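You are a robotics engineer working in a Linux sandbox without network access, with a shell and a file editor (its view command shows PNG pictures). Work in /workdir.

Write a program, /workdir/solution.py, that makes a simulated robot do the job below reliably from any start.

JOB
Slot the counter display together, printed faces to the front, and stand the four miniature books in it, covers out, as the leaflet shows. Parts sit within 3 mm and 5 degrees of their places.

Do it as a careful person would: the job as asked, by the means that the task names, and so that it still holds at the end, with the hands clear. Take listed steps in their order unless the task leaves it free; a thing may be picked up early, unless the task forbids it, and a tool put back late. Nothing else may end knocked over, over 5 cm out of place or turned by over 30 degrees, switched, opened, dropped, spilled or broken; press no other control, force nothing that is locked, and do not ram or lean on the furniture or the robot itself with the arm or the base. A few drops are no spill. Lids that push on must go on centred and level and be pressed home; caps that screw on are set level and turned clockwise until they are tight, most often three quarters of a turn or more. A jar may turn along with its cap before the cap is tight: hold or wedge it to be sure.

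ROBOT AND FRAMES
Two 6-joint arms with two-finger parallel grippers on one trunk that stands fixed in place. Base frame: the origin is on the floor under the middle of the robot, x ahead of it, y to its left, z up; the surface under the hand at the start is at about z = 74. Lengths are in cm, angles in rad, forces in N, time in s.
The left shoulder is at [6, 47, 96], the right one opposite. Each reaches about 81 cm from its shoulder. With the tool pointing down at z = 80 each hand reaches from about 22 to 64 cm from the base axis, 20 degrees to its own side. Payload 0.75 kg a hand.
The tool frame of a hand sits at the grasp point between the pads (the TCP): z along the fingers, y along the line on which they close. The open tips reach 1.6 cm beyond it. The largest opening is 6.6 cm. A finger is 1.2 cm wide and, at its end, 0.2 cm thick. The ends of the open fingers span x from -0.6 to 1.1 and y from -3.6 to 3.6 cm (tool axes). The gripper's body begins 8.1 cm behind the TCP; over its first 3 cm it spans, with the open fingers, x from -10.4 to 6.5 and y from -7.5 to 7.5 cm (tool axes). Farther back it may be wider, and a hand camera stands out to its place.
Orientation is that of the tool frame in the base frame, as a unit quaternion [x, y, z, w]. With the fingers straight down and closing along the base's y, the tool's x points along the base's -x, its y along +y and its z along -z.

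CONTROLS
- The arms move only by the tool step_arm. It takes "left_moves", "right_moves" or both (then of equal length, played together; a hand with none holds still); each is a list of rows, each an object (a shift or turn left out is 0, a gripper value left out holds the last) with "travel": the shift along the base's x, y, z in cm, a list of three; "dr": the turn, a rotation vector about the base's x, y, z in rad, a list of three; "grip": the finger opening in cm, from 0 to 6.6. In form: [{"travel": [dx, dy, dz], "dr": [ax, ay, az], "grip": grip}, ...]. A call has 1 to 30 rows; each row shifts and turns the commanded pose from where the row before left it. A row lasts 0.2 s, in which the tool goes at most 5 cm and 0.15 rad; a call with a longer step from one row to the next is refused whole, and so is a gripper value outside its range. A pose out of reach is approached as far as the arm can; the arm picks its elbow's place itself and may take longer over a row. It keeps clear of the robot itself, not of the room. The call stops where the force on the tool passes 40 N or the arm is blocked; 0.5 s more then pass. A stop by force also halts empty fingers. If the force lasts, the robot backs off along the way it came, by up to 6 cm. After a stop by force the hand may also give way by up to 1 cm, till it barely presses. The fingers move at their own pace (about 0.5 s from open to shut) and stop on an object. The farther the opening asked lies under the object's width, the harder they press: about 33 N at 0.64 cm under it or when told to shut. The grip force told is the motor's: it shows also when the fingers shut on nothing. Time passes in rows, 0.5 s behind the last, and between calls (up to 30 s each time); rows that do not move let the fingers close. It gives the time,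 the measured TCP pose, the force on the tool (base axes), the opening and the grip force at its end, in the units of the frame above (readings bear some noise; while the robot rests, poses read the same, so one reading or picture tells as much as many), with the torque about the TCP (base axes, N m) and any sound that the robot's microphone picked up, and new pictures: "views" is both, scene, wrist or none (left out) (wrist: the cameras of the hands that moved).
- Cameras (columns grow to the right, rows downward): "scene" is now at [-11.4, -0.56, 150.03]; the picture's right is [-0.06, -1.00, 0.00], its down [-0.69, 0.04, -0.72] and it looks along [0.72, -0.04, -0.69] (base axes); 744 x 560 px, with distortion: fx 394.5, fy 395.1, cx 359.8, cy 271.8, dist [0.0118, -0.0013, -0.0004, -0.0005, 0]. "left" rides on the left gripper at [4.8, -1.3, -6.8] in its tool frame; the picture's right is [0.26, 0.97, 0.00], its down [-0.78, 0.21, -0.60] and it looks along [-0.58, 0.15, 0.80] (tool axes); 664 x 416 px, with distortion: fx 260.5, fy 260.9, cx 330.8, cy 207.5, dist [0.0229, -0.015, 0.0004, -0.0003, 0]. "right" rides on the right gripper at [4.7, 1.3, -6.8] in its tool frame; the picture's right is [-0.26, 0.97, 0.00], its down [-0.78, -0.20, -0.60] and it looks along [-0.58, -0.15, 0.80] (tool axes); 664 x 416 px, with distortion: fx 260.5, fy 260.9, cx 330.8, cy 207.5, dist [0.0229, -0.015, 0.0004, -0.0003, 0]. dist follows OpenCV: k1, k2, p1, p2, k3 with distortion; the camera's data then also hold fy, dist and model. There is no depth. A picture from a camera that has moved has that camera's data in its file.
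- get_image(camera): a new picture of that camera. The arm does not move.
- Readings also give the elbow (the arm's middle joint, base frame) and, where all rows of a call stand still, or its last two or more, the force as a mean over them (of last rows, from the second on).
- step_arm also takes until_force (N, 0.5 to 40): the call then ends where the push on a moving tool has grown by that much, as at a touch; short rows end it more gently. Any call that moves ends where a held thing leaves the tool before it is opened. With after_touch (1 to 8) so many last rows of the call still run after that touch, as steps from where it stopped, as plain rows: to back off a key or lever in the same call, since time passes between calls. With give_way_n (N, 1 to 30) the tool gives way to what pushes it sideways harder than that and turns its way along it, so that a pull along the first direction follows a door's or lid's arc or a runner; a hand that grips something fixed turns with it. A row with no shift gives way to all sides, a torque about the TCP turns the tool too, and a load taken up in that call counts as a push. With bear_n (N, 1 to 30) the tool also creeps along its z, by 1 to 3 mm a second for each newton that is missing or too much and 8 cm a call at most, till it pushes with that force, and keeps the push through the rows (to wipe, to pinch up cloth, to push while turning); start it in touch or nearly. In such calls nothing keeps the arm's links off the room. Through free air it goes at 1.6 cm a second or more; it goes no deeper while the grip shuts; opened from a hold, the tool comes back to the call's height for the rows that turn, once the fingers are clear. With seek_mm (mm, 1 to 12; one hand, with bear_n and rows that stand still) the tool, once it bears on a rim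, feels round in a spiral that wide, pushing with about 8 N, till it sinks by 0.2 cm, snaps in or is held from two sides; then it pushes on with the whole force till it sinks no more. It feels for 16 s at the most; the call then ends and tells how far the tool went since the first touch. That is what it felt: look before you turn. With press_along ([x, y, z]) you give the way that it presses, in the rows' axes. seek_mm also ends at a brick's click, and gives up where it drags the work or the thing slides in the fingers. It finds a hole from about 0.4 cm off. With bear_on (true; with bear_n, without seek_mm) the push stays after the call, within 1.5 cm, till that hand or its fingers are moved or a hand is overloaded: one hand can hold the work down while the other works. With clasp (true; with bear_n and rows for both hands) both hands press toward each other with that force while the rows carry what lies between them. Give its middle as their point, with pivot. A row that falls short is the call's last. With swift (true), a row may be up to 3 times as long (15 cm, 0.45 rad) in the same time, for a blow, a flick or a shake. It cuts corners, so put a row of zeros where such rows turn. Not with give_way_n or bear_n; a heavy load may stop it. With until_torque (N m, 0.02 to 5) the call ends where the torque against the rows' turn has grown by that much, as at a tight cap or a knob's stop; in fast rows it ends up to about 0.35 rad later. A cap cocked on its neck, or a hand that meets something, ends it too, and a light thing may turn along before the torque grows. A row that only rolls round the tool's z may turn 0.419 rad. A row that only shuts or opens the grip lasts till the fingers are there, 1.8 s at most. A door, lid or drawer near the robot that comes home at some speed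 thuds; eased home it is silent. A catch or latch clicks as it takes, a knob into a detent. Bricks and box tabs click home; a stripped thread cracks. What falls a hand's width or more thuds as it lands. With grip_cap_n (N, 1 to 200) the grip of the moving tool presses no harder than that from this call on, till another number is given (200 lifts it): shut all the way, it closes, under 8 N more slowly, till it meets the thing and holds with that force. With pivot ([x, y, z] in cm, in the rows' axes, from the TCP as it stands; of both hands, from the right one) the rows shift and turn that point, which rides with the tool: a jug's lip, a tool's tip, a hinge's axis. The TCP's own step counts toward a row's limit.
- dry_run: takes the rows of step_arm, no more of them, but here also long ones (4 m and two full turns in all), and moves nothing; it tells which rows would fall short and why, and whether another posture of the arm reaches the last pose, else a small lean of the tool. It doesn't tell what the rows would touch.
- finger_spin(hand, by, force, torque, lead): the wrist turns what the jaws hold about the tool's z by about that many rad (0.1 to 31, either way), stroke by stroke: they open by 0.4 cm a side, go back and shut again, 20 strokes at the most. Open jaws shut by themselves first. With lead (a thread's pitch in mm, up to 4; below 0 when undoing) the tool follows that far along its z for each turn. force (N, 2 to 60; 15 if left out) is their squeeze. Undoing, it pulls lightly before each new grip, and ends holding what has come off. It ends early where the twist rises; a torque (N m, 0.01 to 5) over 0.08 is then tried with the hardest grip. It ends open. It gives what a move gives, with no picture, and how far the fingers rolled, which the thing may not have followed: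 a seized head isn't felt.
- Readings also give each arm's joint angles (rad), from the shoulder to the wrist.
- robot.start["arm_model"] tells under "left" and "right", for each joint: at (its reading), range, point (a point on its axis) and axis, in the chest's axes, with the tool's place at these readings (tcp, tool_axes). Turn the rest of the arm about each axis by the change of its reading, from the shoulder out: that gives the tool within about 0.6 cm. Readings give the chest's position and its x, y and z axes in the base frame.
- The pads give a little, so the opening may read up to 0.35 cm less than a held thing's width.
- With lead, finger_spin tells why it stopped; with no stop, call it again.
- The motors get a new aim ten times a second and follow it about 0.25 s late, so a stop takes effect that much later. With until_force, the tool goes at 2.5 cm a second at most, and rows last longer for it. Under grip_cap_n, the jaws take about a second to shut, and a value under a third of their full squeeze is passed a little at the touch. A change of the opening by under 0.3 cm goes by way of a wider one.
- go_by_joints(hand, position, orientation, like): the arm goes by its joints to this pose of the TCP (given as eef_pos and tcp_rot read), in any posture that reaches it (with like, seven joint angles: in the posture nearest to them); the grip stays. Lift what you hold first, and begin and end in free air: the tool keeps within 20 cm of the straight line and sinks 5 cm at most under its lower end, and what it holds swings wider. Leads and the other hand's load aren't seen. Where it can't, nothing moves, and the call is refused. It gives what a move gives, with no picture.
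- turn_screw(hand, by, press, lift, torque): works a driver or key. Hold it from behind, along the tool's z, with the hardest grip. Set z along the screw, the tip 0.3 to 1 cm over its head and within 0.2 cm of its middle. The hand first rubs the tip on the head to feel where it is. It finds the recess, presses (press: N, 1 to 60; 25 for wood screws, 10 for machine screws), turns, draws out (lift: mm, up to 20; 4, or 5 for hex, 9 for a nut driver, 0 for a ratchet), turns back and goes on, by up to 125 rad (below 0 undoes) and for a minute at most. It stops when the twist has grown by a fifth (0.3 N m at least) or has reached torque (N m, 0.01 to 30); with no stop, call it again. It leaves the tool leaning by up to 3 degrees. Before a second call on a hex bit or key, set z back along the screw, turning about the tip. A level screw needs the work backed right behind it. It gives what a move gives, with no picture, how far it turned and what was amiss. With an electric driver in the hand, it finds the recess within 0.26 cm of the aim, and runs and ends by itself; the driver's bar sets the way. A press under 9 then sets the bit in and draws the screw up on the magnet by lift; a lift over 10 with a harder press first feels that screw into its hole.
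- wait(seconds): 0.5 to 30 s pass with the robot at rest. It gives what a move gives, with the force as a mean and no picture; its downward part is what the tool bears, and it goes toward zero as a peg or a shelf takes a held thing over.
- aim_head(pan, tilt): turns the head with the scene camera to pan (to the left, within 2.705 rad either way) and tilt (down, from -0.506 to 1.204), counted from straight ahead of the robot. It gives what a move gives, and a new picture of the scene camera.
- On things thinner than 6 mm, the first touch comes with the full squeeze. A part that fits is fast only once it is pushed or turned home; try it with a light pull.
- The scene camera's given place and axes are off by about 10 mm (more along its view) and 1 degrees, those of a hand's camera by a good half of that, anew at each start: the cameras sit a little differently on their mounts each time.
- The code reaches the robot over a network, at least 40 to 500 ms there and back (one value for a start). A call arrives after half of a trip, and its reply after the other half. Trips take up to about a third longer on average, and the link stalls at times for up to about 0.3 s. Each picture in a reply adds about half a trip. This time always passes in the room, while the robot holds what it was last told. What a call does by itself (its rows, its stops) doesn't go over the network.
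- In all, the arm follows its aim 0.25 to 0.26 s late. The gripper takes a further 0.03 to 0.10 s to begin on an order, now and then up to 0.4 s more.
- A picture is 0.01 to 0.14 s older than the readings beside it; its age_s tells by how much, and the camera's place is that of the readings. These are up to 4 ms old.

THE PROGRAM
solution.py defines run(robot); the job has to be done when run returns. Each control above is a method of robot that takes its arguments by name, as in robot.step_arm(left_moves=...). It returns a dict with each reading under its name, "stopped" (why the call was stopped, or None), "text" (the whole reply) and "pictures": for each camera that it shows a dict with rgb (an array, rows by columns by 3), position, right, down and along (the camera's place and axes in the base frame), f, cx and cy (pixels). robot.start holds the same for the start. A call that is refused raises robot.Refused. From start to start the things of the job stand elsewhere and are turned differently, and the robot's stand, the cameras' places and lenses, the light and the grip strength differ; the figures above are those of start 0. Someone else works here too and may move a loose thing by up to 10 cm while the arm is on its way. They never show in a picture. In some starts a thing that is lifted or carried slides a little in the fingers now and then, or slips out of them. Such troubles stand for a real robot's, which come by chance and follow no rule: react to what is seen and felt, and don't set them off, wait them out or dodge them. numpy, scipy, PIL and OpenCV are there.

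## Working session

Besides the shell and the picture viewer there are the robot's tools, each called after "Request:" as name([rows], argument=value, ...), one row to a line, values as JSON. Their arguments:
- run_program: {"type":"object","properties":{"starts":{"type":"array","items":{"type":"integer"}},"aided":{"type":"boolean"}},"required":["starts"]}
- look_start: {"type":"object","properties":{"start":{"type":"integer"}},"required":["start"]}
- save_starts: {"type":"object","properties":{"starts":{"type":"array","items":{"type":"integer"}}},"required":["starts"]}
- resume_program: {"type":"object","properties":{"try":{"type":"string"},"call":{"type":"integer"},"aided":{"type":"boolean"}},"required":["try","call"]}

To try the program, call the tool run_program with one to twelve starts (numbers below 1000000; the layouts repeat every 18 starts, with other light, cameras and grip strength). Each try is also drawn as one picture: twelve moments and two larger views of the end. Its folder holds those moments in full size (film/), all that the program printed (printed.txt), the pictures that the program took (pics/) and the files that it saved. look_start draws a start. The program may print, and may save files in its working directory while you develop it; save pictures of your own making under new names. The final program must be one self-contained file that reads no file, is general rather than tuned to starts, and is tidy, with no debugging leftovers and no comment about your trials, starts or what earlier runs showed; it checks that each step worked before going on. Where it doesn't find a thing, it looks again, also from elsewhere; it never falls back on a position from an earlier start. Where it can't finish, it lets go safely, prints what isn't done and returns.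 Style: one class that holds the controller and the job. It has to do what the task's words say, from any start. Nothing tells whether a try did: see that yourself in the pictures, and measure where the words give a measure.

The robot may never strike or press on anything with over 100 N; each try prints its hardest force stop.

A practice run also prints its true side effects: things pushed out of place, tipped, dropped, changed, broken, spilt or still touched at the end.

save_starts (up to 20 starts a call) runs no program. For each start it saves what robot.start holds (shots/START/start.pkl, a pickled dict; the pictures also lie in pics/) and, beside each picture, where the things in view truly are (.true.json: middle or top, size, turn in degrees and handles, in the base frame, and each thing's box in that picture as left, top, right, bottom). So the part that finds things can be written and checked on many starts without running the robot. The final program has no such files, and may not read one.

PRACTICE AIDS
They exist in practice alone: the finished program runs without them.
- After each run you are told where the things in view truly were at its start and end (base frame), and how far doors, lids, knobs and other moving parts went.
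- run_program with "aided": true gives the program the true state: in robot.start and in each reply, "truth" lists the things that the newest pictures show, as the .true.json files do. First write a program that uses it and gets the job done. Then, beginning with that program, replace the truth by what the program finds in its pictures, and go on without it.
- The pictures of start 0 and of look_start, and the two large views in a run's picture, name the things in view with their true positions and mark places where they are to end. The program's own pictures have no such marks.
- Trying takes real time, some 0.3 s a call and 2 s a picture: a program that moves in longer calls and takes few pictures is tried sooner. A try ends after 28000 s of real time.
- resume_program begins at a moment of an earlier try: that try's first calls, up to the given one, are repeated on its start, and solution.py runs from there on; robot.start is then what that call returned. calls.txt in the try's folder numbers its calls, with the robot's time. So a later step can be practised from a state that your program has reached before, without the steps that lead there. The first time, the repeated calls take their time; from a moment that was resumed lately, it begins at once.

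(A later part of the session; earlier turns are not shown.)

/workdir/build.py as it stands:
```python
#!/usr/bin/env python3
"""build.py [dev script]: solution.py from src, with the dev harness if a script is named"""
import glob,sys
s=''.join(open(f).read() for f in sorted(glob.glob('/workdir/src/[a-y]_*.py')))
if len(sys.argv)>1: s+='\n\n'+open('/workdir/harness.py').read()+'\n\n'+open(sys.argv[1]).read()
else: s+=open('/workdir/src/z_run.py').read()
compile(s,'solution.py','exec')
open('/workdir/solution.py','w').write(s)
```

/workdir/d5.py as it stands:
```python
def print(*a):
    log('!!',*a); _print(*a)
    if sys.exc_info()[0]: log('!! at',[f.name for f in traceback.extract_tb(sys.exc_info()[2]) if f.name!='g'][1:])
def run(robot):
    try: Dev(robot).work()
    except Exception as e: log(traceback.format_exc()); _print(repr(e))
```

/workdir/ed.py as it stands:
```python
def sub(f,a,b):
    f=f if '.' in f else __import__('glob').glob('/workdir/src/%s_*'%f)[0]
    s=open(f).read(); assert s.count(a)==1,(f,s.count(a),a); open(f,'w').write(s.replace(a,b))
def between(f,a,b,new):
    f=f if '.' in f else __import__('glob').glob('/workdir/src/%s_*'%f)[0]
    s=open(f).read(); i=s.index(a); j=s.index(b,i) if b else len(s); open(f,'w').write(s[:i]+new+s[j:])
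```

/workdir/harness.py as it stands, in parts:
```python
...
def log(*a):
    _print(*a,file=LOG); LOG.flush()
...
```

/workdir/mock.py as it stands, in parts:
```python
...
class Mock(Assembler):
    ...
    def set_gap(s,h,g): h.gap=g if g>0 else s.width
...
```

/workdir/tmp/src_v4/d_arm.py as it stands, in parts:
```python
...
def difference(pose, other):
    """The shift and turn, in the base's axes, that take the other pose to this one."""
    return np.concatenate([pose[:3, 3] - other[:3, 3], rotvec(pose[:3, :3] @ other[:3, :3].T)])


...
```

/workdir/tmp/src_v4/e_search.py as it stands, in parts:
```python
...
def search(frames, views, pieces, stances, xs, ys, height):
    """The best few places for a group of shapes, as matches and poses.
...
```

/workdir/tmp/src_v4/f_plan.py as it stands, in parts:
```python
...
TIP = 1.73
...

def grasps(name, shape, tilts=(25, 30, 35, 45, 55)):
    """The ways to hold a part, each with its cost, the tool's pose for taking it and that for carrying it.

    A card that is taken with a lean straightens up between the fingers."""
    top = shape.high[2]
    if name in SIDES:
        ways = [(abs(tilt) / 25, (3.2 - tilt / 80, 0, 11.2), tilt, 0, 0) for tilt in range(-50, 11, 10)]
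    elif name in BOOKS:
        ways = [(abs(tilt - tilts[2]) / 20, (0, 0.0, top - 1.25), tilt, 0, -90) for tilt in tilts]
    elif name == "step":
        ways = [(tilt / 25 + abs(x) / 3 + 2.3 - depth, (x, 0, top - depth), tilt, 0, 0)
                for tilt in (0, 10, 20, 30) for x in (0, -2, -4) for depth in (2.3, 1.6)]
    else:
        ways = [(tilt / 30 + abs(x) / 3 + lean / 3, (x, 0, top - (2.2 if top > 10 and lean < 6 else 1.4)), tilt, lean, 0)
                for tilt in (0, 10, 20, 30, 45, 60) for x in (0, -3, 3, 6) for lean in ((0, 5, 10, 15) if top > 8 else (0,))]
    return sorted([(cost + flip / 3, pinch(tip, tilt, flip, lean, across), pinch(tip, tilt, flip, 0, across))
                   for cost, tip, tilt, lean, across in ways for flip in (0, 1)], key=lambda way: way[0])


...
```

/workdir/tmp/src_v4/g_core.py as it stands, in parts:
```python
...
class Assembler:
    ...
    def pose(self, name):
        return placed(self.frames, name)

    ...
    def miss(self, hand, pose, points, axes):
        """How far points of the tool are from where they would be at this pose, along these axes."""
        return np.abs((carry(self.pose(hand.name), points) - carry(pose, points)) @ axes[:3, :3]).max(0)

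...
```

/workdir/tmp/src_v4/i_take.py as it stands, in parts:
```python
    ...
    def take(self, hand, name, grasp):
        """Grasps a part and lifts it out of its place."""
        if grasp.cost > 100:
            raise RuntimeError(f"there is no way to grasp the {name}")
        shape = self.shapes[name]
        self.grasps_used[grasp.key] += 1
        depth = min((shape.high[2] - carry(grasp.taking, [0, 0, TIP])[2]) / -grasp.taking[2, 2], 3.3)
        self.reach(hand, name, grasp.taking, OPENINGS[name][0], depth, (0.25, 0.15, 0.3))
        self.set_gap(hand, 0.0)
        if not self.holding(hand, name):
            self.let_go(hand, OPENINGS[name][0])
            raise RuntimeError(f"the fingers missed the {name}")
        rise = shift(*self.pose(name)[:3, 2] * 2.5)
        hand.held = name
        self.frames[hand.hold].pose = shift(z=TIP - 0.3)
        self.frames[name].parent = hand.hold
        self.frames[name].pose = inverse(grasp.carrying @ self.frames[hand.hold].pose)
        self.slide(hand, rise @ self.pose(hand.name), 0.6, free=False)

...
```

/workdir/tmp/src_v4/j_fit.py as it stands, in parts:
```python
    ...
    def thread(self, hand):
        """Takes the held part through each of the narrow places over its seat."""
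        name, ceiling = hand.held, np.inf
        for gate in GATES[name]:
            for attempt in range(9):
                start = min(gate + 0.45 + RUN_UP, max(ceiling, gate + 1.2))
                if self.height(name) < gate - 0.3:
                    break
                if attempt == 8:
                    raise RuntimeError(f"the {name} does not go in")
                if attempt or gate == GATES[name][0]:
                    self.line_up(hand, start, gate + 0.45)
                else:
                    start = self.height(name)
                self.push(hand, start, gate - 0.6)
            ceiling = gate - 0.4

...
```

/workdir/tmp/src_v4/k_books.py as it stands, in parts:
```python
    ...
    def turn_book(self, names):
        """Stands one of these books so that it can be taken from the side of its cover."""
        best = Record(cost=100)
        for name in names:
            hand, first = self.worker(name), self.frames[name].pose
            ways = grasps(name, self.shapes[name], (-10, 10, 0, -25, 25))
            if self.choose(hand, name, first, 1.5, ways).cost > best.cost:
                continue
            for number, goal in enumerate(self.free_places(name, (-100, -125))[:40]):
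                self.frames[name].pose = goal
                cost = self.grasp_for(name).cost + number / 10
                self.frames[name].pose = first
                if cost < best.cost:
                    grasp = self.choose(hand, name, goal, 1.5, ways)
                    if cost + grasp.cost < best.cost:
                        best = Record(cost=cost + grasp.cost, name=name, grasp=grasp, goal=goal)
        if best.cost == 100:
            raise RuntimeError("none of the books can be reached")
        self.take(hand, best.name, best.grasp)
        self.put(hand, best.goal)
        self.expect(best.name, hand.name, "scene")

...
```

View /workdir/tmp/a.png

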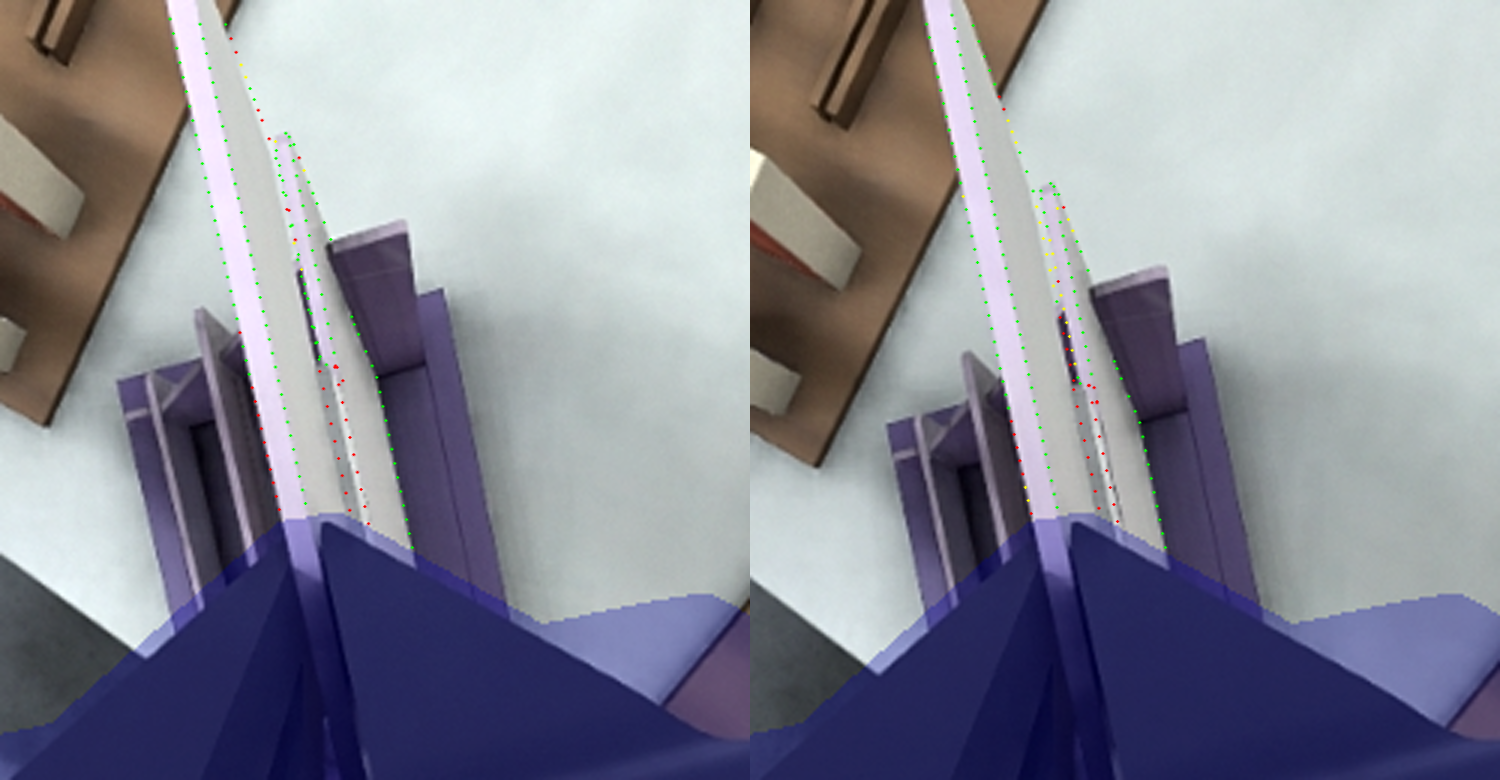

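```bash
cd /workdir && for d in runs/02[0-3]_*; do echo -n "$(basename $d): "; grep -oE "PUSHED to [-0-9.]+ [a-z ]+ ends" $d/log.txt | sed -E 's/PUSHED to [-0-9.]+ //; s/ ends//; s/ side//' | uniq -c | awk '{printf "%s %s, ",$2,$1}'; echo; done; W=175 ./lg2 023_start49 '^\[415 917s\]' | sed -n '1,/checkpoint header/p' | grep -vE '^\[415' | head -30
```

```text
020_start4: 
020_start6: left 2, right 2, step 2, back 4, middle 5, lip 3, header 2, green 4, red 2, blue 2, yellow 2, 
021_start18: left 2, right 2, step 4, back 4, middle 5, lip 4, header 2, red 3, green 2, blue 2, yellow 2, 
021_start19: left 2, right 2, step 2, back 7, middle 5, lip 3, header 4, red 2, blue 3, yellow 3, green 3, 
021_start21: left 2, right 6, step 4, 
021_start22: left 2, right 2, step 2, 
022_start22: step 4, back 15, middle 5, lip 3, header 4, red 4, yellow 2, red 1, green 5, yellow 3, blue 2, green 2, 
023_start38: left 2, right 2, step 1, back 5, middle 5, lip 3, header 2, yellow 2, green 2, blue 3, red 3, 
023_start39: left 2, right 2, step 1, back 4, middle 5, lip 3, header 2, yellow 2, green 2, blue 2, red 2, 
023_start41: left 2, right 2, step 1, back 4, middle 5, lip 4, header 2, red 9, yellow 4, green 2, blue 6, 
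023_start44: left 3, right 2, step 7, back 4, middle 5, lip 3, header 2, red 2, yellow 3, green 5, blue 2, 
023_start46: left 3, right 2, step 2, back 4, middle 5, lip 3, header 2, red 6, yellow 2, green 2, blue 4, 
023_start47: left 2, right 2, step 4, back 5, middle 5, lip 3, header 2, red 2, yellow 2, green 4, blue 2, 
023_start48: left 3, right 2, step 2, back 5, middle 5, lip 3, header 2, red 3, yellow 2, green 4, blue 2, 
023_start49: left 2, right 2, step 2, back 4, middle 5, lip 3, header 10, red 2, yellow 4, green 4, blue 3, 
[416 921s] reckon right [. 0 -3. 0 9. .]
[417 924s] reckon left [-4. 0 . 9. 0 -16.]
[419 924s] fit#90 left+right header 202/0.60 moved [-.03 -.15 -.1 -.94 -.48 -.29] err [.15 .06 -.05] -.2 1.1s
[420 929s] stroke r miss [-.18 -.32 -.01] rot [-.1 .2 .2]
[421 931s] stroke r miss [.13 -.03 .06] rot [-.2 0 .1]
[423 931s] fit#91 left+right header 210/0.56 moved [-.01 .18 -.01 1.15 -.06 -.18] err [.06 .04 -.11] -.3 1.4s
[424 936s] stroke r miss [-.04 .14 -.05] rot [. .2 -.4]
[425 938s] stroke r miss [-.06 -.17 .04] rot [. .3 .1]
[426 941s] stroke r miss [-.03 -.06 .04] rot [-.1 -.1 .1]
[427 943s] stroke r miss [-.01 -.14 -.06] rot [-.4 .4 -.2]
[429 943s] fit#92 left+right header 212/0.60 moved [.01 -.18 -.03 -1.37 -.09 .08] err [.11 .04 -.05] -.2 1.0s
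[430 948s] stroke r miss [-.04 -.27 -.07] rot [-.2 0 .1]
[431 950s] stroke r miss [.15 -.09 -.02] rot [-.1 -.2 .1]
[432 952s] stroke r miss [.09 -.02 -.09] rot [.2 -.3 .1]
[434 952s] fit#93 left+right header 205/0.59 moved [-.04 .06 .08 .72 .37 .08] err [.16 -.01 -.06] -.0 1.0s
[434 952s] LINED header ends [.03 -.07 2.45] [.03 -.04 2.43] lean 1.2 mid [.04 -.13 2.44] true [-.09 -.19 2.5] yaw 0 tilt 0 Fz .6
[435 958s] THRUST r miss [-.03 .08 -.07] rot [-.2 0 -.3]
[437 958s] fit#94 left+right header 206/0.62 moved [.04 .07 -.14 .38 -.07 -.2] err [.11 -.01 -.11] -.6 1.6s
[437 958s] PUSHED to 1.40 header ends [.02 .13 1.17] [.02 .01 1.2] lean .4 mid [.01 .04 1.19] true [-.15 .03 1.3] yaw 0 tilt 1 Fz 1.3
[438 962s] THRUST r miss [.06 .08 .03] rot [0 .3 -.2]
[440 962s] fit#95 left+right header 179/0.58 moved [-.05 -.1 .06 -1.27 .26 .08] err [.13 .02 -.02] -.2 1.7s
[440 962s] PUSHED to -.10 header ends [.02 -.07 .05] [.01 -.07 -.1] lean -1.0 mid [.05 0 -.02] true [-.08 -.05 .] yaw 0 tilt 1 Fz 1.3
[442 966s] gap right 1.2 -> 1.16
[445 968s] fit#96 left+right header 252/0.56 moved [.03 .1 -.08 1.92 -.51 -.16] err [.14 .07 -.06] -.5 1.3s
[445 968s] FREE fault .03 header ends [.03 .02 -.04] [.03 -.04 -.09] lean .8 mid [.04 -.07 -.07] true [-.08 -.05 .] yaw 0 tilt 0 Fz .2
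[445 968s] == checkpoint header
```

```bash
cd /workdir && for d in runs/02[0-3]_*; do grep -E "END (red|green|yellow|blue|step|header)" $d/log.txt | sed -E 's/.*END ([a-z]+) fault ([0-9.]+) true \[ *([-0-9.]+) +([-0-9.]+).*/\1 \2 (\3,\4)/' | tr '\n' ' '; echo; done; python3 - <<'E'
import re,glob,numpy as np,collections
np.set_printoptions(precision=3,suppress=True)
G=collections.defaultdict(list)
for f in glob.glob('/workdir/runs/023_*/log.txt'):
    for l in open(f):
        m=re.search(r'(REVIEW|FREE) fault \S+ (\w+) ends.*mid \[([^\]]*)\] true \[([^\]]*)\]',l)
        if m and m[2] in('red','green','yellow','blue','step','header'): G[m[1],m[2]].append([np.fromstring(m[i],sep=' ')[:2] for i in (3,4)])
for k in sorted(G):
    a=np.array(G[k]); e=a[:,0]-a[:,1]
    print(k,len(a),'true mean',a[:,1].mean(0),'sd',a[:,1].std(0),'vision err mean',e.mean(0),'sd',e.std(0))
E
```

```text
step 0.12 (0.14,0.06) header 0.11 (0.,0.02) red 0.13 (0.21,-0.09) green 0.09 (0.15,-0.02) yellow 0.13 (0.06,-0.02) blue 0.07 (0.08,-0.02) 
[511 1012s] END step fault 0.32 true - header 0.09 (-0.07,-0.05) red 0.24 (-0.08,0.06) green 0.16 (-0.35,0.06) yellow 0.09 (-0.01,0.05) blue 0.13 (0.08,-0.16) 
step 0.84 (-0.05,0.05) header 0.09 (-0.06,-0.05) red 0.17 (-0.12,-0.21) green 0.14 (-0.04,-0.03) yellow 0.14 (0.02,-0.14) blue 0.16 (-0.04,-0.11) 


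step 0.26 (-0.31,0.05) header 0.22 (0.43,-0.19) red 0.13 (0.11,-0.08) green 0.22 (0.12,0.33) yellow 0.18 (-0.03,-0.08) blue 0.04 (0.05,-0.02) 
step 0.05 (0.,0.06) header 0.03 (-0.,0.02) red 0.11 (-0.08,-0.09) green 0.05 (-0.14,-0.02) yellow 0.07 (-0.01,-0.09) blue 0.09 (-0.06,-0.02) 
step 0.10 (0.,-0.09) header 0.09 (0.14,0.02) red 0.23 (-0.15,-0.02) green 0.03 (0.01,-0.02) yellow 0.10 (0.14,-0.09) blue 0.07 (0.01,-0.09) 
step 0.19 (0.01,0.13) header 0.11 (0.06,0.02) red 0.13 (0.07,0.03) green 0.10 (0.03,0.15) yellow 0.15 (0.14,0.09) blue 0.14 (-0.06,-0.06) 
step 0.05 (0.,0.06) header 0.04 (0.,0.02) red 0.09 (-0.01,-0.02) green 0.17 (0.01,-0.16) yellow 0.13 (-0.01,-0.09) blue 0.11 (0.15,0.05) 
step 0.17 (0.01,0.13) header 0.18 (0.15,0.03) red 0.14 (-0.06,-0.14) green 0.10 (-0.12,0.04) yellow 0.13 (-0.13,-0.01) blue 0.15 (0.03,-0.03) 
step 0.06 (0.02,-0.01) header 0.08 (-0.13,0.02) red 0.08 (0.08,0.) green 0.09 (-0.12,0.04) yellow 0.06 (-0.05,-0.08) blue 0.10 (0.03,-0.03) 
step 0.12 (0.03,0.06) header 0.08 (0.07,0.02) red 0.08 (0.02,-0.09) green 0.08 (-0.11,-0.08) yellow 0.10 (-0.05,-0.02) blue 0.06 (-0.04,-0.01) 
step 0.09 (0.12,-0.02) header 0.04 (-0.01,-0.12) red 0.14 (-0.1,-0.03) green 0.07 (-0.09,-0.14) yellow 0.17 (0.03,-0.25) blue 0.08 (-0.09,-0.07) 
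('FREE', 'blue') 9 true mean [-0.037 -0.028] sd [0.115 0.04 ] vision err mean [ 0.006 -0.026] sd [0.04 0.05]
('FREE', 'green') 9 true mean [-0.079 -0.041] sd [0.072 0.103] vision err mean [ 0.036 -0.013] sd [0.034 0.055]
('FREE', 'header') 8 true mean [0.017 0.004] sd [0.084 0.031] vision err mean [ 0.006 -0.02 ] sd [0.05  0.025]
('FREE', 'red') 11 true mean [-0.025 -0.084] sd [0.082 0.07 ] vision err mean [-0.005 -0.003] sd [0.028 0.041]
('FREE', 'step') 11 true mean [ 0.028 -0.013] sd [0.075 0.068] vision err mean [ 0.025 -0.009] sd [0.04  0.038]
('FREE', 'yellow') 8 true mean [ 0.008 -0.067] sd [0.088 0.09 ] vision err mean [-0.006  0.036] sd [0.037 0.032]
('REVIEW', 'blue') 8 true mean [-0.004 -0.033] sd [0.072 0.04 ] vision err mean [ 0.01  -0.033] sd [0.036 0.057]
('REVIEW', 'green') 8 true mean [-0.066 -0.024] sd [0.066 0.096] vision err mean [0.049 0.007] sd [0.053 0.072]
('REVIEW', 'red') 8 true mean [-0.029 -0.045] sd [0.077 0.053] vision err mean [-0.018  0.044] sd [0.04  0.024]
('REVIEW', 'yellow') 8 true mean [ 0.008 -0.067] sd [0.088 0.09 ] vision err mean [-0.013  0.036] sd [0.032 0.037]
```

```bash
cd /workdir && python3 - <<'E'
from ed import *
sub('i','''        self.set_gap(hand, 0.0)
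        if 1.9 < hand.gap < 2.6 and np.abs(difference(self.pose("plinth"), start)[:3]).max() < 1.5:
''','''        if self.miss(hand, self.pose("plinth") @ grasp, [(0, 0, TIP)], start)[2] < 0.3:
            self.set_gap(hand, 0.0)
        if 1.9 < hand.gap < 2.6 and np.abs(difference(self.pose("plinth"), start)[:3]).max() < 1.5:
''')
sub('f','def grasps(name, shape, tilts=(25, 30, 35, 45, 55)):','def grasps(name, shape, tilts=(25, 30, 35, 45, 55), sink=1.25):')
sub('f','''    A card that is taken with a lean straightens up between the fingers."""''','''    tilts and sink are those of the fingers on a book.  A card that is taken with
    a lean straightens up between the fingers."""''')
sub('f','(0, 0.0, top - 1.25)','(0, 0, top - sink)')
sub('k','(-10, 10, 0, -25, 25))','(-10, 10, 0, -25, 25), 2.3)')
sub('j','for attempt in range(9):','for attempt in range(7):')
sub('j','if attempt == 8:','if attempt == 6:')
E
./build.py d5.py && time python3 mock.py "m.assemble(); m.withdraw()" 0 3 5 2>&1 | tail -12 | cut -c1-300
```

```text
0 [36. -5.] 463s 192p 24cpu step:0.0 t0 | put [  6. -28.] -87 | drag 53 r2.8 | left:0.8 t20 | righ:1.2 t30 | step:1.0 t0 | back:1.8 t30 | midd:0.3 t0 | lip:2.2 t0 | head:0.7 t10 | red:0.9 t35 | yell:2.0 t35 | gree:1.2 t35 | blue:2.0 t35
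3 [ 36. -10.] 479s 200p 29cpu step:0.0 t0 | put [  8. -27.] -77 | drag -111 r2.7 | left:1.2 t30 | righ:2.0 t50 | step:1.0 t0 | back:0.3 t0 | midd:0.3 t0 | lip:2.4 t0 | head:0.3 t0 | yell:2.0 t35 | gree:0.9 t35 | blue:2.0 t35 | TURN | red:0.0 t0 | put [-0. -0.] -100 | red:1.2 t35
5 [36. -7.] 446s 192p 24cpu drag -125 r2.0 | drag -32 r2.7 | left:0.9 t20 | righ:1.6 t40 | step:1.0 t0 | back:1.4 t20 | midd:0.3 t0 | lip:2.2 t0 | head:0.3 t0 | red:0.9 t35 | yell:2.0 t35 | gree:1.2 t35 | blue:2.0 t35
real	1m18.358s
user	1m16.753s
sys	0m0.139s
```

Request:
run_program(starts=[50,51,52,53,54,55,57,58,60,61,63,67], aided=true)

```text
start 50: the program ran to its end; ended at 182 s after 113 calls; force stops 0; side effects: none; picture: runs/024_start50/film.png
truly, at the start (base frame, cm): display plinth middle [54.1, 4.6, 75.0], turned -179.0 degrees; side panel middle [57.6, 31.8, 82.5], turned -83.0 degrees; side panel middle [58.5, 24.9, 82.5], turned -83.0 degrees; front lip middle [39.6, -17.4, 76.6], turned -103.0 degrees; middle panel middle [58.9, -21.7, 79.2], turned -103.0 degrees; back panel middle [64.5, -23.0, 83.3], turned -103.0 degrees; card step middle [45.4, -22.0, 77.8], turned -77.0 degrees; header sign middle [52.7, -20.3, 78.8], turned -103.0 degrees; red miniature book middle [48.2, 22.7, 78.9], turned -173.0 degrees; green miniature book middle [40.5, 31.2, 78.9], turned -173.0 degrees; yellow miniature book middle [47.0, 32.0, 78.9], turned -173.0 degrees; blue miniature book middle [41.7, 21.8, 78.9], turned -173.0 degrees; side panel holder middle [52.1, 27.9, 75.1], turned -83.0 degrees; cross panel holder middle [52.2, -20.2, 75.0], turned -103.0 degrees
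truly, at the end (base frame, cm): display plinth middle [36.1, 2.6, 75.0], turned -138.0 degrees; side panel middle [54.9, 43.8, 74.6], turned 97.0 degrees; side panel middle [41.7, 7.6, 82.3], turned -138.0 degrees; front lip middle [39.6, -17.4, 76.6], turned -103.0 degrees; middle panel middle [58.9, -21.7, 79.2], turned -103.0 degrees; back panel middle [64.5, -23.0, 83.3], turned -103.0 degrees; card step middle [45.4, -22.0, 77.8], turned -77.0 degrees; header sign middle [52.7, -20.3, 78.8], turned -103.0 degrees; red miniature book middle [48.2, 22.7, 78.9], turned -173.0 degrees; green miniature book middle [40.5, 31.2, 78.9], turned -173.0 degrees; yellow miniature book middle [47.0, 32.0, 78.9], turned -173.0 degrees; blue miniature book middle [41.7, 21.8, 78.9], turned -173.0 degrees; cross panel holder middle [52.2, -20.2, 75.0], turned -103.0 degrees; counter display leaflet middle [81.8, 4.1, 87.3], turned -92.0 degrees; side panel holder middle [52.1, 27.9, 75.1], turned -83.0 degrees
Trouble: the left hand finds no free way
Trouble: the left hand finds no free way
Trouble: the left hand finds no free way
Trouble: the left hand finds no free way
Trouble: the left hand finds no free way
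Trouble: the left hand finds no free way
Trouble: the left hand finds no free way
Not in place: right side, step, back, middle, lip, header, red, green, yellow, blue

start 51: the program ran to its end; ended at 843 s after 410 calls; force stops 1, the hardest at 42 N; side effects: none; picture: runs/024_start51/film.png
truly, at the start (base frame, cm): display plinth middle [37.5, -5.6, 75.0], turned 93.0 degrees; side panel middle [51.8, 26.8, 82.5], turned -94.0 degrees; side panel middle [51.4, 19.8, 82.5], turned -94.0 degrees; front lip middle [34.3, -30.2, 76.6], turned -94.0 degrees; middle panel middle [54.1, -31.4, 79.2], turned -94.0 degrees; back panel middle [59.9, -31.8, 83.3], turned -94.0 degrees; card step middle [40.8, -30.6, 77.8], turned -94.0 degrees; header sign middle [47.8, -31.0, 78.8], turned -94.0 degrees; red miniature book middle [39.5, 17.8, 78.9], turned 124.0 degrees; green miniature book middle [35.0, 28.6, 78.9], turned 176.0 degrees; yellow miniature book middle [41.5, 29.0, 78.9], turned 176.0 degrees; blue miniature book middle [34.4, 20.1, 78.9], turned 176.0 degrees; cross panel holder middle [47.3, -31.0, 75.0], turned -94.0 degrees; side panel holder middle [45.6, 24.1, 75.1], turned -94.0 degrees; counter display leaflet middle [72.7, 4.4, 87.3], turned -91.0 degrees
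truly, at the end (base frame, cm): display plinth middle [42.9, -12.9, 75.4], turned 170.0 degrees; side panel middle [31.9, -22.4, 81.7], turned 177.0 degrees; side panel middle [46.3, -23.0, 86.1], turned 177.0 degrees; front lip middle [34.3, -30.2, 76.6], turned -94.0 degrees; middle panel middle [38.9, -20.8, 84.6], turned 177.0 degrees; back panel middle [40.3, -24.9, 80.4], turned 177.0 degrees; card step middle [40.1, -15.3, 82.1], turned -2.0 degrees; header sign middle [48.1, -31.1, 78.8], turned -94.0 degrees; red miniature book middle [39.5, 17.8, 78.9], turned 124.0 degrees; green miniature book middle [35.0, 28.6, 78.9], turned 176.0 degrees; yellow miniature book middle [41.5, 29.0, 78.9], turned 176.0 degrees; blue miniature book middle [34.4, 20.1, 78.9], turned 176.0 degrees; cross panel holder middle [47.3, -31.0, 75.0], turned -94.0 degrees; side panel holder middle [45.6, 24.1, 75.1], turned -94.0 degrees
Trouble: the step does not go in
Trouble: the right hand cannot reach
Trouble: the right arm was stopped: stopped in row 5 (right hand): the force on the tool passed its limit at 42 N (the readings are from after the stop); the commanded pose is now the measured one
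Trouble: the plinth is not to be seen
Trouble: the plinth is not to be seen
Trouble: the plinth is not to be seen
Trouble: the plinth is not to be seen
Trouble: the plinth is not to be seen
Not in place: left side, right side, back, middle, lip, header, red, green, yellow, blue

start 52: the program ran to its end; ended at 1158 s after 567 calls; force stops 0; side effects: none; picture: runs/024_start52/film.png
truly, at the start (base frame, cm): display plinth middle [53.8, -1.2, 75.0], turned -63.0 degrees; side panel middle [50.7, 25.9, 82.5], turned -92.0 degrees; side panel middle [50.5, 18.9, 82.5], turned -92.0 degrees; front lip middle [34.3, -27.0, 76.6], turned -87.0 degrees; middle panel middle [54.1, -26.0, 79.2], turned -87.0 degrees; back panel middle [59.9, -25.7, 83.3], turned -87.0 degrees; card step middle [34.9, 0.5, 77.0], turned 100.0 degrees; header sign middle [47.8, -26.3, 78.8], turned -87.0 degrees; red miniature book middle [40.0, 18.4, 78.9], turned 178.0 degrees; green miniature book middle [33.8, 28.0, 78.9], turned 178.0 degrees; yellow miniature book middle [39.5, 26.7, 78.9], turned -5.0 degrees; blue miniature book middle [33.5, 18.6, 78.9], turned 178.0 degrees; side panel holder middle [44.6, 22.9, 75.1], turned -92.0 degrees; cross panel holder middle [47.3, -26.3, 75.0], turned -87.0 degrees
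truly, at the end (base frame, cm): display plinth middle [36.6, -1.6, 75.0], turned -134.0 degrees; side panel middle [31.3, -6.9, 82.3], turned -134.0 degrees; side panel middle [41.8, 3.8, 82.3], turned -134.0 degrees; front lip middle [33.3, 1.6, 77.8], turned -134.0 degrees; middle panel middle [36.0, -1.0, 80.4], turned -134.0 degrees; back panel middle [39.3, -4.2, 84.5], turned -134.0 degrees; card step middle [37.7, -2.6, 79.0], turned -134.0 degrees; header sign middle [39.3, -4.1, 95.0], turned -134.0 degrees; red miniature book middle [40.2, -0.1, 86.1], turned 137.0 degrees; green miniature book middle [35.3, -5.2, 86.1], turned 136.0 degrees; yellow miniature book middle [37.1, 2.9, 80.1], turned 136.0 degrees; blue miniature book middle [32.3, -2.2, 80.1], turned 136.0 degrees; side panel holder middle [44.7, 22.9, 75.1], turned -92.0 degrees; cross panel holder middle [47.2, -26.3, 75.0], turned -87.0 degrees
Trouble: the step does not go in
Trouble: the back does not go home
The display is assembled and the books are in it.

start 53: the program ran to its end; ended at 1012 s after 515 calls; force stops 0; side effects: none; picture: runs/024_start53/film.png
truly, at the start (base frame, cm): display plinth middle [52.5, -5.1, 75.0], turned -63.0 degrees; side panel middle [52.6, 27.8, 82.5], turned -84.0 degrees; side panel middle [53.2, 20.9, 82.5], turned -84.0 degrees; front lip middle [35.0, -32.8, 76.6], turned -85.0 degrees; middle panel middle [54.8, -31.2, 79.2], turned -85.0 degrees; back panel middle [60.5, -30.7, 83.3], turned -85.0 degrees; card step middle [29.3, -29.7, 77.0], turned 87.0 degrees; header sign middle [48.5, -31.7, 78.8], turned -85.0 degrees; red miniature book middle [42.9, 19.0, 78.9], turned -174.0 degrees; green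 miniature book middle [33.8, 28.8, 78.9], turned -114.0 degrees; yellow miniature book middle [42.0, 28.4, 78.9], turned -174.0 degrees; blue miniature book middle [36.4, 18.4, 78.9], turned -174.0 degrees; cross panel holder middle [48.0, -31.7, 75.0], turned -85.0 degrees; side panel holder middle [46.9, 24.1, 75.1], turned -84.0 degrees
truly, at the end (base frame, cm): display plinth middle [35.7, -5.5, 75.0], turned -133.0 degrees; side panel middle [30.6, -11.0, 82.3], turned -133.0 degrees; side panel middle [40.8, 0.0, 82.3], turned -133.0 degrees; front lip middle [32.3, -2.4, 77.8], turned -133.0 degrees; middle panel middle [35.1, -5.0, 80.4], turned -133.0 degrees; back panel middle [38.4, -8.2, 84.5], turned -133.0 degrees; card step middle [36.7, -6.7, 79.0], turned -133.0 degrees; header sign middle [38.3, -8.3, 95.0], turned -132.0 degrees; red miniature book middle [39.2, -3.8, 86.1], turned 138.0 degrees; green miniature book middle [34.3, -9.2, 86.1], turned 138.0 degrees; yellow miniature book middle [36.1, -1.2, 80.1], turned 137.0 degrees; blue miniature book middle [31.2, -6.3, 80.1], turned 138.0 degrees; cross panel holder middle [48.1, -31.7, 75.0], turned -85.0 degrees; side panel holder middle [46.9, 24.1, 75.1], turned -84.0 degrees
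Trouble: the step does not go in
Trouble: the step does not go in
Trouble: the step does not go in
Trouble: the step does not go in
The display is assembled and the books are in it.

start 54: the program ran to its end; ended at 923 s after 498 calls; force stops 0; side effects: none; picture: runs/024_start54/film.png
truly, at the start (base frame, cm): display plinth middle [55.6, 0.5, 75.0], turned 172.0 degrees; side panel middle [54.1, 24.6, 82.5], turned -95.0 degrees; side panel middle [53.4, 17.7, 82.5], turned -95.0 degrees; front lip middle [35.5, -30.0, 76.6], turned -87.0 degrees; middle panel middle [55.2, -28.8, 79.2], turned -87.0 degrees; back panel middle [61.0, -28.5, 83.3], turned -87.0 degrees; card step middle [35.7, -1.2, 77.0], turned -29.0 degrees; header sign middle [49.0, -29.2, 78.8], turned -87.0 degrees; red miniature book middle [42.9, 17.8, 78.9], turned 175.0 degrees; green miniature book middle [38.9, 27.4, 78.9], turned -19.0 degrees; yellow miniature book middle [43.8, 27.2, 78.9], turned 175.0 degrees; blue miniature book middle [36.4, 18.5, 78.9], turned 175.0 degrees; cross panel holder middle [48.5, -29.3, 75.0], turned -87.0 degrees; side panel holder middle [47.8, 22.1, 75.1], turned -95.0 degrees
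truly, at the end (base frame, cm): display plinth middle [36.8, -4.7, 75.0], turned -136.0 degrees; side panel middle [31.4, -9.9, 82.3], turned -136.0 degrees; side panel middle [42.3, 0.5, 82.3], turned -136.0 degrees; front lip middle [33.6, -1.4, 77.8], turned -136.0 degrees; middle panel middle [36.3, -4.1, 80.4], turned -136.0 degrees; back panel middle [39.5, -7.4, 84.5], turned -136.0 degrees; card step middle [38.0, -5.8, 79.0], turned 44.0 degrees; header sign middle [39.6, -7.4, 95.0], turned -136.0 degrees; red miniature book middle [40.4, -3.2, 86.1], turned 135.0 degrees; green miniature book middle [35.2, -8.2, 86.1], turned 134.0 degrees; yellow miniature book middle [37.6, -0.3, 80.1], turned 134.0 degrees; blue miniature book middle [32.3, -5.2, 80.1], turned 134.0 degrees; cross panel holder middle [48.5, -29.2, 75.0], turned -87.0 degrees; side panel holder middle [47.8, 22.1, 75.1], turned -95.0 degrees
The display is assembled and the books are in it.

start 55: the program ran to its end; ended at 937 s after 510 calls; force stops 0; side effects: none; picture: runs/024_start55/film.png
truly, at the start (base frame, cm): display plinth middle [56.9, 3.0, 75.0], turned 85.0 degrees; side panel middle [57.2, 30.4, 82.5], turned -96.0 degrees; side panel middle [56.5, 23.4, 82.5], turned -96.0 degrees; front lip middle [39.5, -21.4, 76.6], turned -90.0 degrees; middle panel middle [59.3, -21.3, 79.2], turned -90.0 degrees; back panel middle [65.1, -21.2, 83.3], turned -90.0 degrees; card step middle [46.0, -21.4, 77.8], turned -90.0 degrees; header sign middle [53.0, -21.3, 78.8], turned -90.0 degrees; red miniature book middle [46.0, 23.7, 78.9], turned 174.0 degrees; green miniature book middle [40.5, 33.7, 78.9], turned 174.0 degrees; yellow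 miniature book middle [46.9, 33.0, 78.9], turned 174.0 degrees; blue miniature book middle [39.5, 24.4, 78.9], turned 174.0 degrees; cross panel holder middle [52.5, -21.3, 75.0], turned -90.0 degrees; side panel holder middle [50.9, 27.9, 75.1], turned -96.0 degrees
truly, at the end (base frame, cm): display plinth middle [36.7, 1.2, 75.0], turned -136.0 degrees; side panel middle [31.3, -4.0, 82.3], turned -137.0 degrees; side panel middle [42.2, 6.3, 82.3], turned -137.0 degrees; front lip middle [33.6, 4.5, 77.8], turned -137.0 degrees; middle panel middle [36.2, 1.7, 80.4], turned -137.0 degrees; back panel middle [39.4, -1.6, 84.5], turned -137.0 degrees; card step middle [37.7, 0.0, 79.0], turned 44.0 degrees; header sign middle [39.4, -1.5, 95.0], turned -137.0 degrees; red miniature book middle [40.4, 2.6, 86.1], turned 134.0 degrees; green miniature book middle [35.1, -2.3, 86.1], turned 134.0 degrees; yellow miniature book middle [37.5, 5.6, 80.1], turned 133.0 degrees; blue miniature book middle [32.2, 0.6, 80.1], turned 135.0 degrees; side panel holder middle [50.9, 27.9, 75.1], turned -96.0 degrees; cross panel holder middle [53.2, -21.3, 75.0], turned -89.0 degrees
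The display is assembled and the books are in it.

start 57: the program ran to its end; ended at 1159 s after 521 calls; force stops 0; side effects: none; picture: runs/024_start57/film.png
truly, at the start (base frame, cm): display plinth middle [48.7, -12.1, 75.0], turned -24.0 degrees; side panel middle [53.4, 17.2, 82.5], turned -93.0 degrees; side panel middle [53.0, 10.2, 82.5], turned -93.0 degrees; front lip middle [33.6, -45.3, 76.6], turned -77.0 degrees; middle panel middle [52.9, -41.0, 79.2], turned -77.0 degrees; back panel middle [58.5, -39.7, 83.3], turned -77.0 degrees; card step middle [31.8, -16.6, 77.0], turned -86.0 degrees; header sign middle [46.8, -42.4, 78.8], turned -77.0 degrees; red miniature book middle [43.7, 10.8, 78.9], turned -19.0 degrees; green miniature book middle [36.6, 19.8, 78.9], turned 177.0 degrees; yellow miniature book middle [43.1, 19.4, 78.9], turned 177.0 degrees; blue miniature book middle [36.0, 10.4, 78.9], turned 177.0 degrees; side panel holder middle [47.3, 14.5, 75.1], turned -93.0 degrees; cross panel holder middle [46.3, -42.5, 75.0], turned -77.0 degrees
truly, at the end (base frame, cm): display plinth middle [36.6, -10.8, 75.0], turned -130.0 degrees; side panel middle [31.7, -16.5, 82.3], turned -130.0 degrees; side panel middle [41.4, -5.1, 82.3], turned -130.0 degrees; front lip middle [33.1, -7.8, 77.8], turned -130.0 degrees; middle panel middle [36.0, -10.3, 80.4], turned -130.0 degrees; back panel middle [39.5, -13.3, 84.5], turned -130.0 degrees; card step middle [37.8, -11.9, 79.0], turned 50.0 degrees; header sign middle [39.4, -13.3, 95.0], turned -130.0 degrees; red miniature book middle [40.1, -9.1, 86.1], turned 140.0 degrees; green miniature book middle [35.5, -14.6, 86.1], turned 140.0 degrees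; yellow miniature book middle [36.9, -6.4, 80.1], turned 140.0 degrees; blue miniature book middle [32.2, -11.7, 80.1], turned 141.0 degrees; cross panel holder middle [45.9, -42.6, 75.0], turned -78.0 degrees; side panel holder middle [47.3, 14.5, 75.1], turned -93.0 degrees
The display is assembled and the books are in it.

start 58: the program ran to its end; ended at 886 s after 472 calls; force stops 0; side effects: none; picture: runs/024_start58/film.png
truly, at the start (base frame, cm): display plinth middle [46.2, -12.7, 75.0], turned 173.0 degrees; side panel middle [59.8, 14.6, 82.5], turned -100.0 degrees; side panel middle [58.6, 7.7, 82.5], turned -100.0 degrees; front lip middle [41.2, -39.8, 76.6], turned -77.0 degrees; middle panel middle [60.5, -35.4, 79.2], turned -77.0 degrees; back panel middle [66.1, -34.2, 83.3], turned -77.0 degrees; card step middle [43.9, -31.2, 77.8], turned 99.0 degrees; header sign middle [54.3, -36.8, 78.8], turned -77.0 degrees; red miniature book middle [48.1, 8.6, 78.9], turned 170.0 degrees; green miniature book middle [43.3, 18.9, 78.9], turned 170.0 degrees; yellow miniature book middle [49.7, 17.9, 78.9], turned 170.0 degrees; blue miniature book middle [41.2, 7.1, 78.9], turned 158.0 degrees; cross panel holder middle [53.8, -36.9, 75.0], turned -77.0 degrees; side panel holder middle [53.4, 12.5, 75.1], turned -100.0 degrees
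truly, at the end (base frame, cm): display plinth middle [36.6, -11.0, 75.0], turned -139.0 degrees; side panel middle [30.9, -15.9, 82.3], turned -139.0 degrees; side panel middle [42.2, -6.1, 82.3], turned -139.0 degrees; front lip middle [33.5, -7.6, 77.8], turned -139.0 degrees; middle panel middle [36.0, -10.4, 80.4], turned -139.0 degrees; back panel middle [39.1, -13.9, 84.5], turned -139.0 degrees; card step middle [37.5, -12.2, 79.0], turned -139.0 degrees; header sign middle [39.0, -13.9, 95.0], turned -139.0 degrees; red miniature book middle [40.2, -9.7, 86.1], turned 133.0 degrees; green miniature book middle [34.8, -14.5, 86.1], turned 131.0 degrees; yellow miniature book middle [37.5, -6.6, 80.1], turned 132.0 degrees; blue miniature book middle [32.1, -11.4, 80.1], turned 131.0 degrees; cross panel holder middle [53.9, -36.9, 75.0], turned -77.0 degrees; side panel holder middle [53.4, 12.5, 75.1], turned -100.0 degrees
The display is assembled and the books are in it.

start 60: the program ran to its end; ended at 362 s after 183 calls; force stops 0; side effects: none; picture: runs/024_start60/film.png
truly, at the start (base frame, cm): display plinth middle [53.1, -3.4, 75.0], turned -61.0 degrees; side panel middle [51.6, 26.9, 82.5], turned -95.0 degrees; side panel middle [50.9, 19.9, 82.5], turned -95.0 degrees; front lip middle [35.3, -32.1, 76.6], turned -89.0 degrees; middle panel middle [55.1, -31.7, 79.2], turned -89.0 degrees; back panel middle [60.9, -31.6, 83.3], turned -89.0 degrees; card step middle [30.3, -41.4, 77.0], turned 89.0 degrees; header sign middle [48.8, -31.8, 78.8], turned -89.0 degrees; red miniature book middle [40.4, 20.1, 78.9], turned 175.0 degrees; green miniature book middle [34.8, 30.1, 78.9], turned 175.0 degrees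; yellow miniature book middle [41.3, 29.4, 78.9], turned 175.0 degrees; blue miniature book middle [35.1, 18.7, 78.9], turned -180.0 degrees; cross panel holder middle [48.3, -31.8, 75.0], turned -89.0 degrees; side panel holder middle [45.3, 24.3, 75.1], turned -95.0 degrees; counter display leaflet middle [76.3, 5.1, 87.3], turned -90.0 degrees
truly, at the end (base frame, cm): display plinth middle [36.7, -7.0, 75.0], turned -144.0 degrees; side panel middle [30.4, -11.6, 82.3], turned -144.0 degrees; side panel middle [42.7, -2.6, 82.3], turned -144.0 degrees; front lip middle [35.3, -32.1, 76.6], turned -89.0 degrees; middle panel middle [55.1, -31.7, 79.2], turned -89.0 degrees; back panel middle [62.0, -31.5, 83.3], turned -89.0 degrees; card step middle [30.3, -41.4, 77.0], turned 89.0 degrees; header sign middle [48.8, -31.8, 78.8], turned -89.0 degrees; red miniature book middle [40.4, 20.1, 78.9], turned 175.0 degrees; green miniature book middle [34.8, 30.1, 78.9], turned 175.0 degrees; yellow miniature book middle [41.3, 29.4, 78.9], turned 175.0 degrees; blue miniature book middle [35.1, 18.7, 78.9], turned -180.0 degrees; cross panel holder middle [48.3, -31.8, 75.0], turned -89.0 degrees; side panel holder middle [45.3, 24.3, 75.1], turned -95.0 degrees; counter display leaflet middle [76.3, 5.1, 87.3], turned -90.0 degrees
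Trouble: the plinth is not where it was
Trouble: the left hand finds no free way
Trouble: the right hand cannot reach
Trouble: the right hand finds no free way
Trouble: the right hand cannot reach
Trouble: the right hand cannot reach
Trouble: the right hand cannot reach
Trouble: the right hand cannot reach
Trouble: the right hand cannot reach
Not in place: step, back, middle, lip, header, red, green, yellow, blue

start 61: the program ran to its end; ended at 971 s after 515 calls; force stops 0; side effects: none; picture: runs/024_start61/film.png
truly, at the start (base frame, cm): display plinth middle [49.1, -9.3, 75.0], turned -114.0 degrees; side panel middle [47.6, 22.1, 82.5], turned -93.0 degrees; side panel middle [47.3, 15.1, 82.5], turned -93.0 degrees; front lip middle [29.5, -38.8, 76.6], turned -80.0 degrees; middle panel middle [49.0, -35.4, 79.2], turned -80.0 degrees; back panel middle [54.7, -34.3, 83.3], turned -80.0 degrees; card step middle [32.2, -9.2, 77.0], turned -84.0 degrees; header sign middle [42.8, -36.5, 78.8], turned -80.0 degrees; red miniature book middle [36.7, 14.9, 78.9], turned 177.0 degrees; green miniature book middle [30.7, 24.6, 78.9], turned 177.0 degrees; yellow miniature book middle [37.2, 24.2, 78.9], turned 177.0 degrees; blue miniature book middle [30.2, 15.2, 78.9], turned 177.0 degrees; cross panel holder middle [42.3, -36.5, 75.0], turned -80.0 degrees; side panel holder middle [41.5, 19.3, 75.1], turned -93.0 degrees; counter display leaflet middle [72.7, -6.3, 87.3], turned -87.0 degrees
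truly, at the end (base frame, cm): display plinth middle [38.6, -5.3, 75.0], turned -137.0 degrees; side panel middle [33.1, -10.4, 82.3], turned -137.0 degrees; side panel middle [44.1, -0.2, 82.3], turned -137.0 degrees; front lip middle [35.4, -2.0, 77.8], turned -137.0 degrees; middle panel middle [38.0, -4.7, 80.4], turned -137.0 degrees; back panel middle [41.2, -8.1, 84.5], turned -137.0 degrees; card step middle [39.7, -6.4, 79.0], turned 43.0 degrees; header sign middle [41.1, -8.2, 95.0], turned -137.0 degrees; red miniature book middle [42.3, -3.9, 86.1], turned 134.0 degrees; green miniature book middle [36.9, -8.9, 86.1], turned 133.0 degrees; yellow miniature book middle [39.4, -1.0, 80.1], turned 133.0 degrees; blue miniature book middle [34.2, -5.8, 80.1], turned 134.0 degrees; cross panel holder middle [42.3, -36.6, 75.0], turned -80.0 degrees; side panel holder middle [41.5, 19.3, 75.1], turned -93.0 degrees
Trouble: the left side is no longer in its place
The display is assembled and the books are in it.

start 63: the program ran to its end; ended at 246 s after 129 calls; force stops 0; side effects: display back is still touched; display back does not stay where it was left; picture: runs/024_start63/film.png
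truly, at the start (base frame, cm): display plinth middle [48.4, -0.6, 75.0], turned 148.0 degrees; side panel middle [47.6, 27.0, 82.5], turned -95.0 degrees; side panel middle [47.1, 20.0, 82.5], turned -95.0 degrees; front lip middle [28.3, -27.9, 76.6], turned -85.0 degrees; middle panel middle [48.0, -26.2, 79.2], turned -85.0 degrees; back panel middle [53.8, -25.7, 83.3], turned -85.0 degrees; card step middle [34.8, -27.3, 77.8], turned -85.0 degrees; header sign middle [41.8, -26.7, 78.8], turned -85.0 degrees; red miniature book middle [36.5, 20.0, 78.9], turned 175.0 degrees; green miniature book middle [30.8, 29.9, 78.9], turned 175.0 degrees; yellow miniature book middle [37.3, 29.4, 78.9], turned 175.0 degrees; blue miniature book middle [30.1, 20.5, 78.9], turned 175.0 degrees; cross panel holder middle [41.3, -26.8, 75.0], turned -85.0 degrees; side panel holder middle [41.4, 24.4, 75.1], turned -95.0 degrees; counter display leaflet middle [72.4, -3.5, 87.3], turned -91.0 degrees
truly, at the end (base frame, cm): display plinth middle [40.2, -4.3, 75.0], turned -118.0 degrees; side panel middle [36.9, -11.0, 83.0], turned -118.0 degrees; side panel middle [43.9, 2.5, 82.3], turned -118.0 degrees; front lip middle [39.5, -28.6, 76.6], turned -98.0 degrees; middle panel middle [60.6, -31.8, 76.1], turned -97.0 degrees; back panel middle [66.9, -33.3, 83.9], turned -98.0 degrees; card step middle [45.7, -29.3, 77.8], turned -98.0 degrees; header sign middle [56.5, -30.5, 76.4], turned -98.0 degrees; red miniature book middle [36.5, 20.0, 78.9], turned 175.0 degrees; green miniature book middle [30.8, 29.9, 78.9], turned 175.0 degrees; yellow miniature book middle [37.3, 29.4, 78.9], turned 175.0 degrees; blue miniature book middle [30.1, 20.5, 78.9], turned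 175.0 degrees; cross panel holder middle [52.4, -30.7, 75.0], turned -98.0 degrees; counter display leaflet middle [75.7, -3.9, 87.3], turned -82.0 degrees; side panel holder middle [41.4, 24.4, 75.1], turned -95.0 degrees; chalk packet middle [98.0, -48.5, 81.0], turned -93.0 degrees
Trouble: the plinth is not where it was
Trouble: the step is not where it was
Trouble: the right hand cannot reach
Trouble: the right hand cannot reach
Trouble: the right hand cannot reach
Trouble: the right hand cannot reach
Trouble: the right hand cannot reach
Trouble: the right hand cannot reach
Not in place: step, back, middle, lip, header, red, green, yellow, blue

start 67: the program ran to its end; ended at 1062 s after 589 calls; force stops 0; side effects: display riser is still touched; picture: runs/024_start67/film.png
truly, at the start (base frame, cm): display plinth middle [42.6, 9.1, 75.0], turned -7.0 degrees; side panel middle [52.3, 34.9, 82.5], turned -84.0 degrees; side panel middle [52.9, 27.9, 82.5], turned -84.0 degrees; front lip middle [33.6, -20.2, 76.6], turned -91.0 degrees; middle panel middle [53.4, -20.4, 79.2], turned -91.0 degrees; back panel middle [59.2, -20.5, 83.3], turned -91.0 degrees; card step middle [36.1, -6.1, 77.0], turned 2.0 degrees; header sign middle [47.1, -20.4, 78.8], turned -91.0 degrees; red miniature book middle [42.6, 26.0, 78.9], turned -174.0 degrees; green miniature book middle [35.2, 34.8, 78.9], turned -174.0 degrees; yellow miniature book middle [41.7, 35.4, 78.9], turned -174.0 degrees; blue miniature book middle [36.1, 25.4, 78.9], turned -174.0 degrees; cross panel holder middle [46.6, -20.4, 75.0], turned -91.0 degrees; side panel holder middle [46.6, 31.2, 75.1], turned -84.0 degrees
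truly, at the end (base frame, cm): display plinth middle [36.8, 5.2, 75.0], turned -130.0 degrees; side panel middle [26.8, -8.2, 75.1], turned 50.0 degrees; side panel middle [42.0, 17.0, 75.4], turned -87.0 degrees; front lip middle [33.6, -20.2, 76.6], turned -91.0 degrees; middle panel middle [51.9, 7.4, 80.8], turned -99.0 degrees; back panel middle [39.5, 17.4, 83.0], turned -87.0 degrees; card step middle [37.9, 4.1, 79.0], turned -130.0 degrees; header sign middle [47.1, -20.4, 78.8], turned -91.0 degrees; red miniature book middle [47.5, 26.1, 77.0], turned -88.0 degrees; green miniature book middle [35.2, 34.8, 78.9], turned -174.0 degrees; yellow miniature book middle [41.7, 35.4, 78.9], turned -174.0 degrees; blue miniature book middle [36.1, 25.8, 78.9], turned -178.0 degrees; cross panel holder middle [46.6, -20.4, 75.0], turned -91.0 degrees; counter display leaflet middle [76.9, 19.7, 87.3], turned -81.0 degrees; side panel holder middle [46.6, 31.2, 75.1], turned -84.0 degrees
Trouble: the right hand cannot reach
Trouble: the right hand cannot reach
Trouble: the right hand cannot reach
Trouble: the right hand cannot reach
Trouble: the middle does not go home
Trouble: the middle does not go home
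Trouble: the middle does not go home
Trouble: the middle does not go home
Trouble: the middle does not go home
Trouble: the middle does not go home
Trouble: the cross holder is not to be seen
Not in place: left side, back, middle, lip, header, red, green, yellow, blue
```

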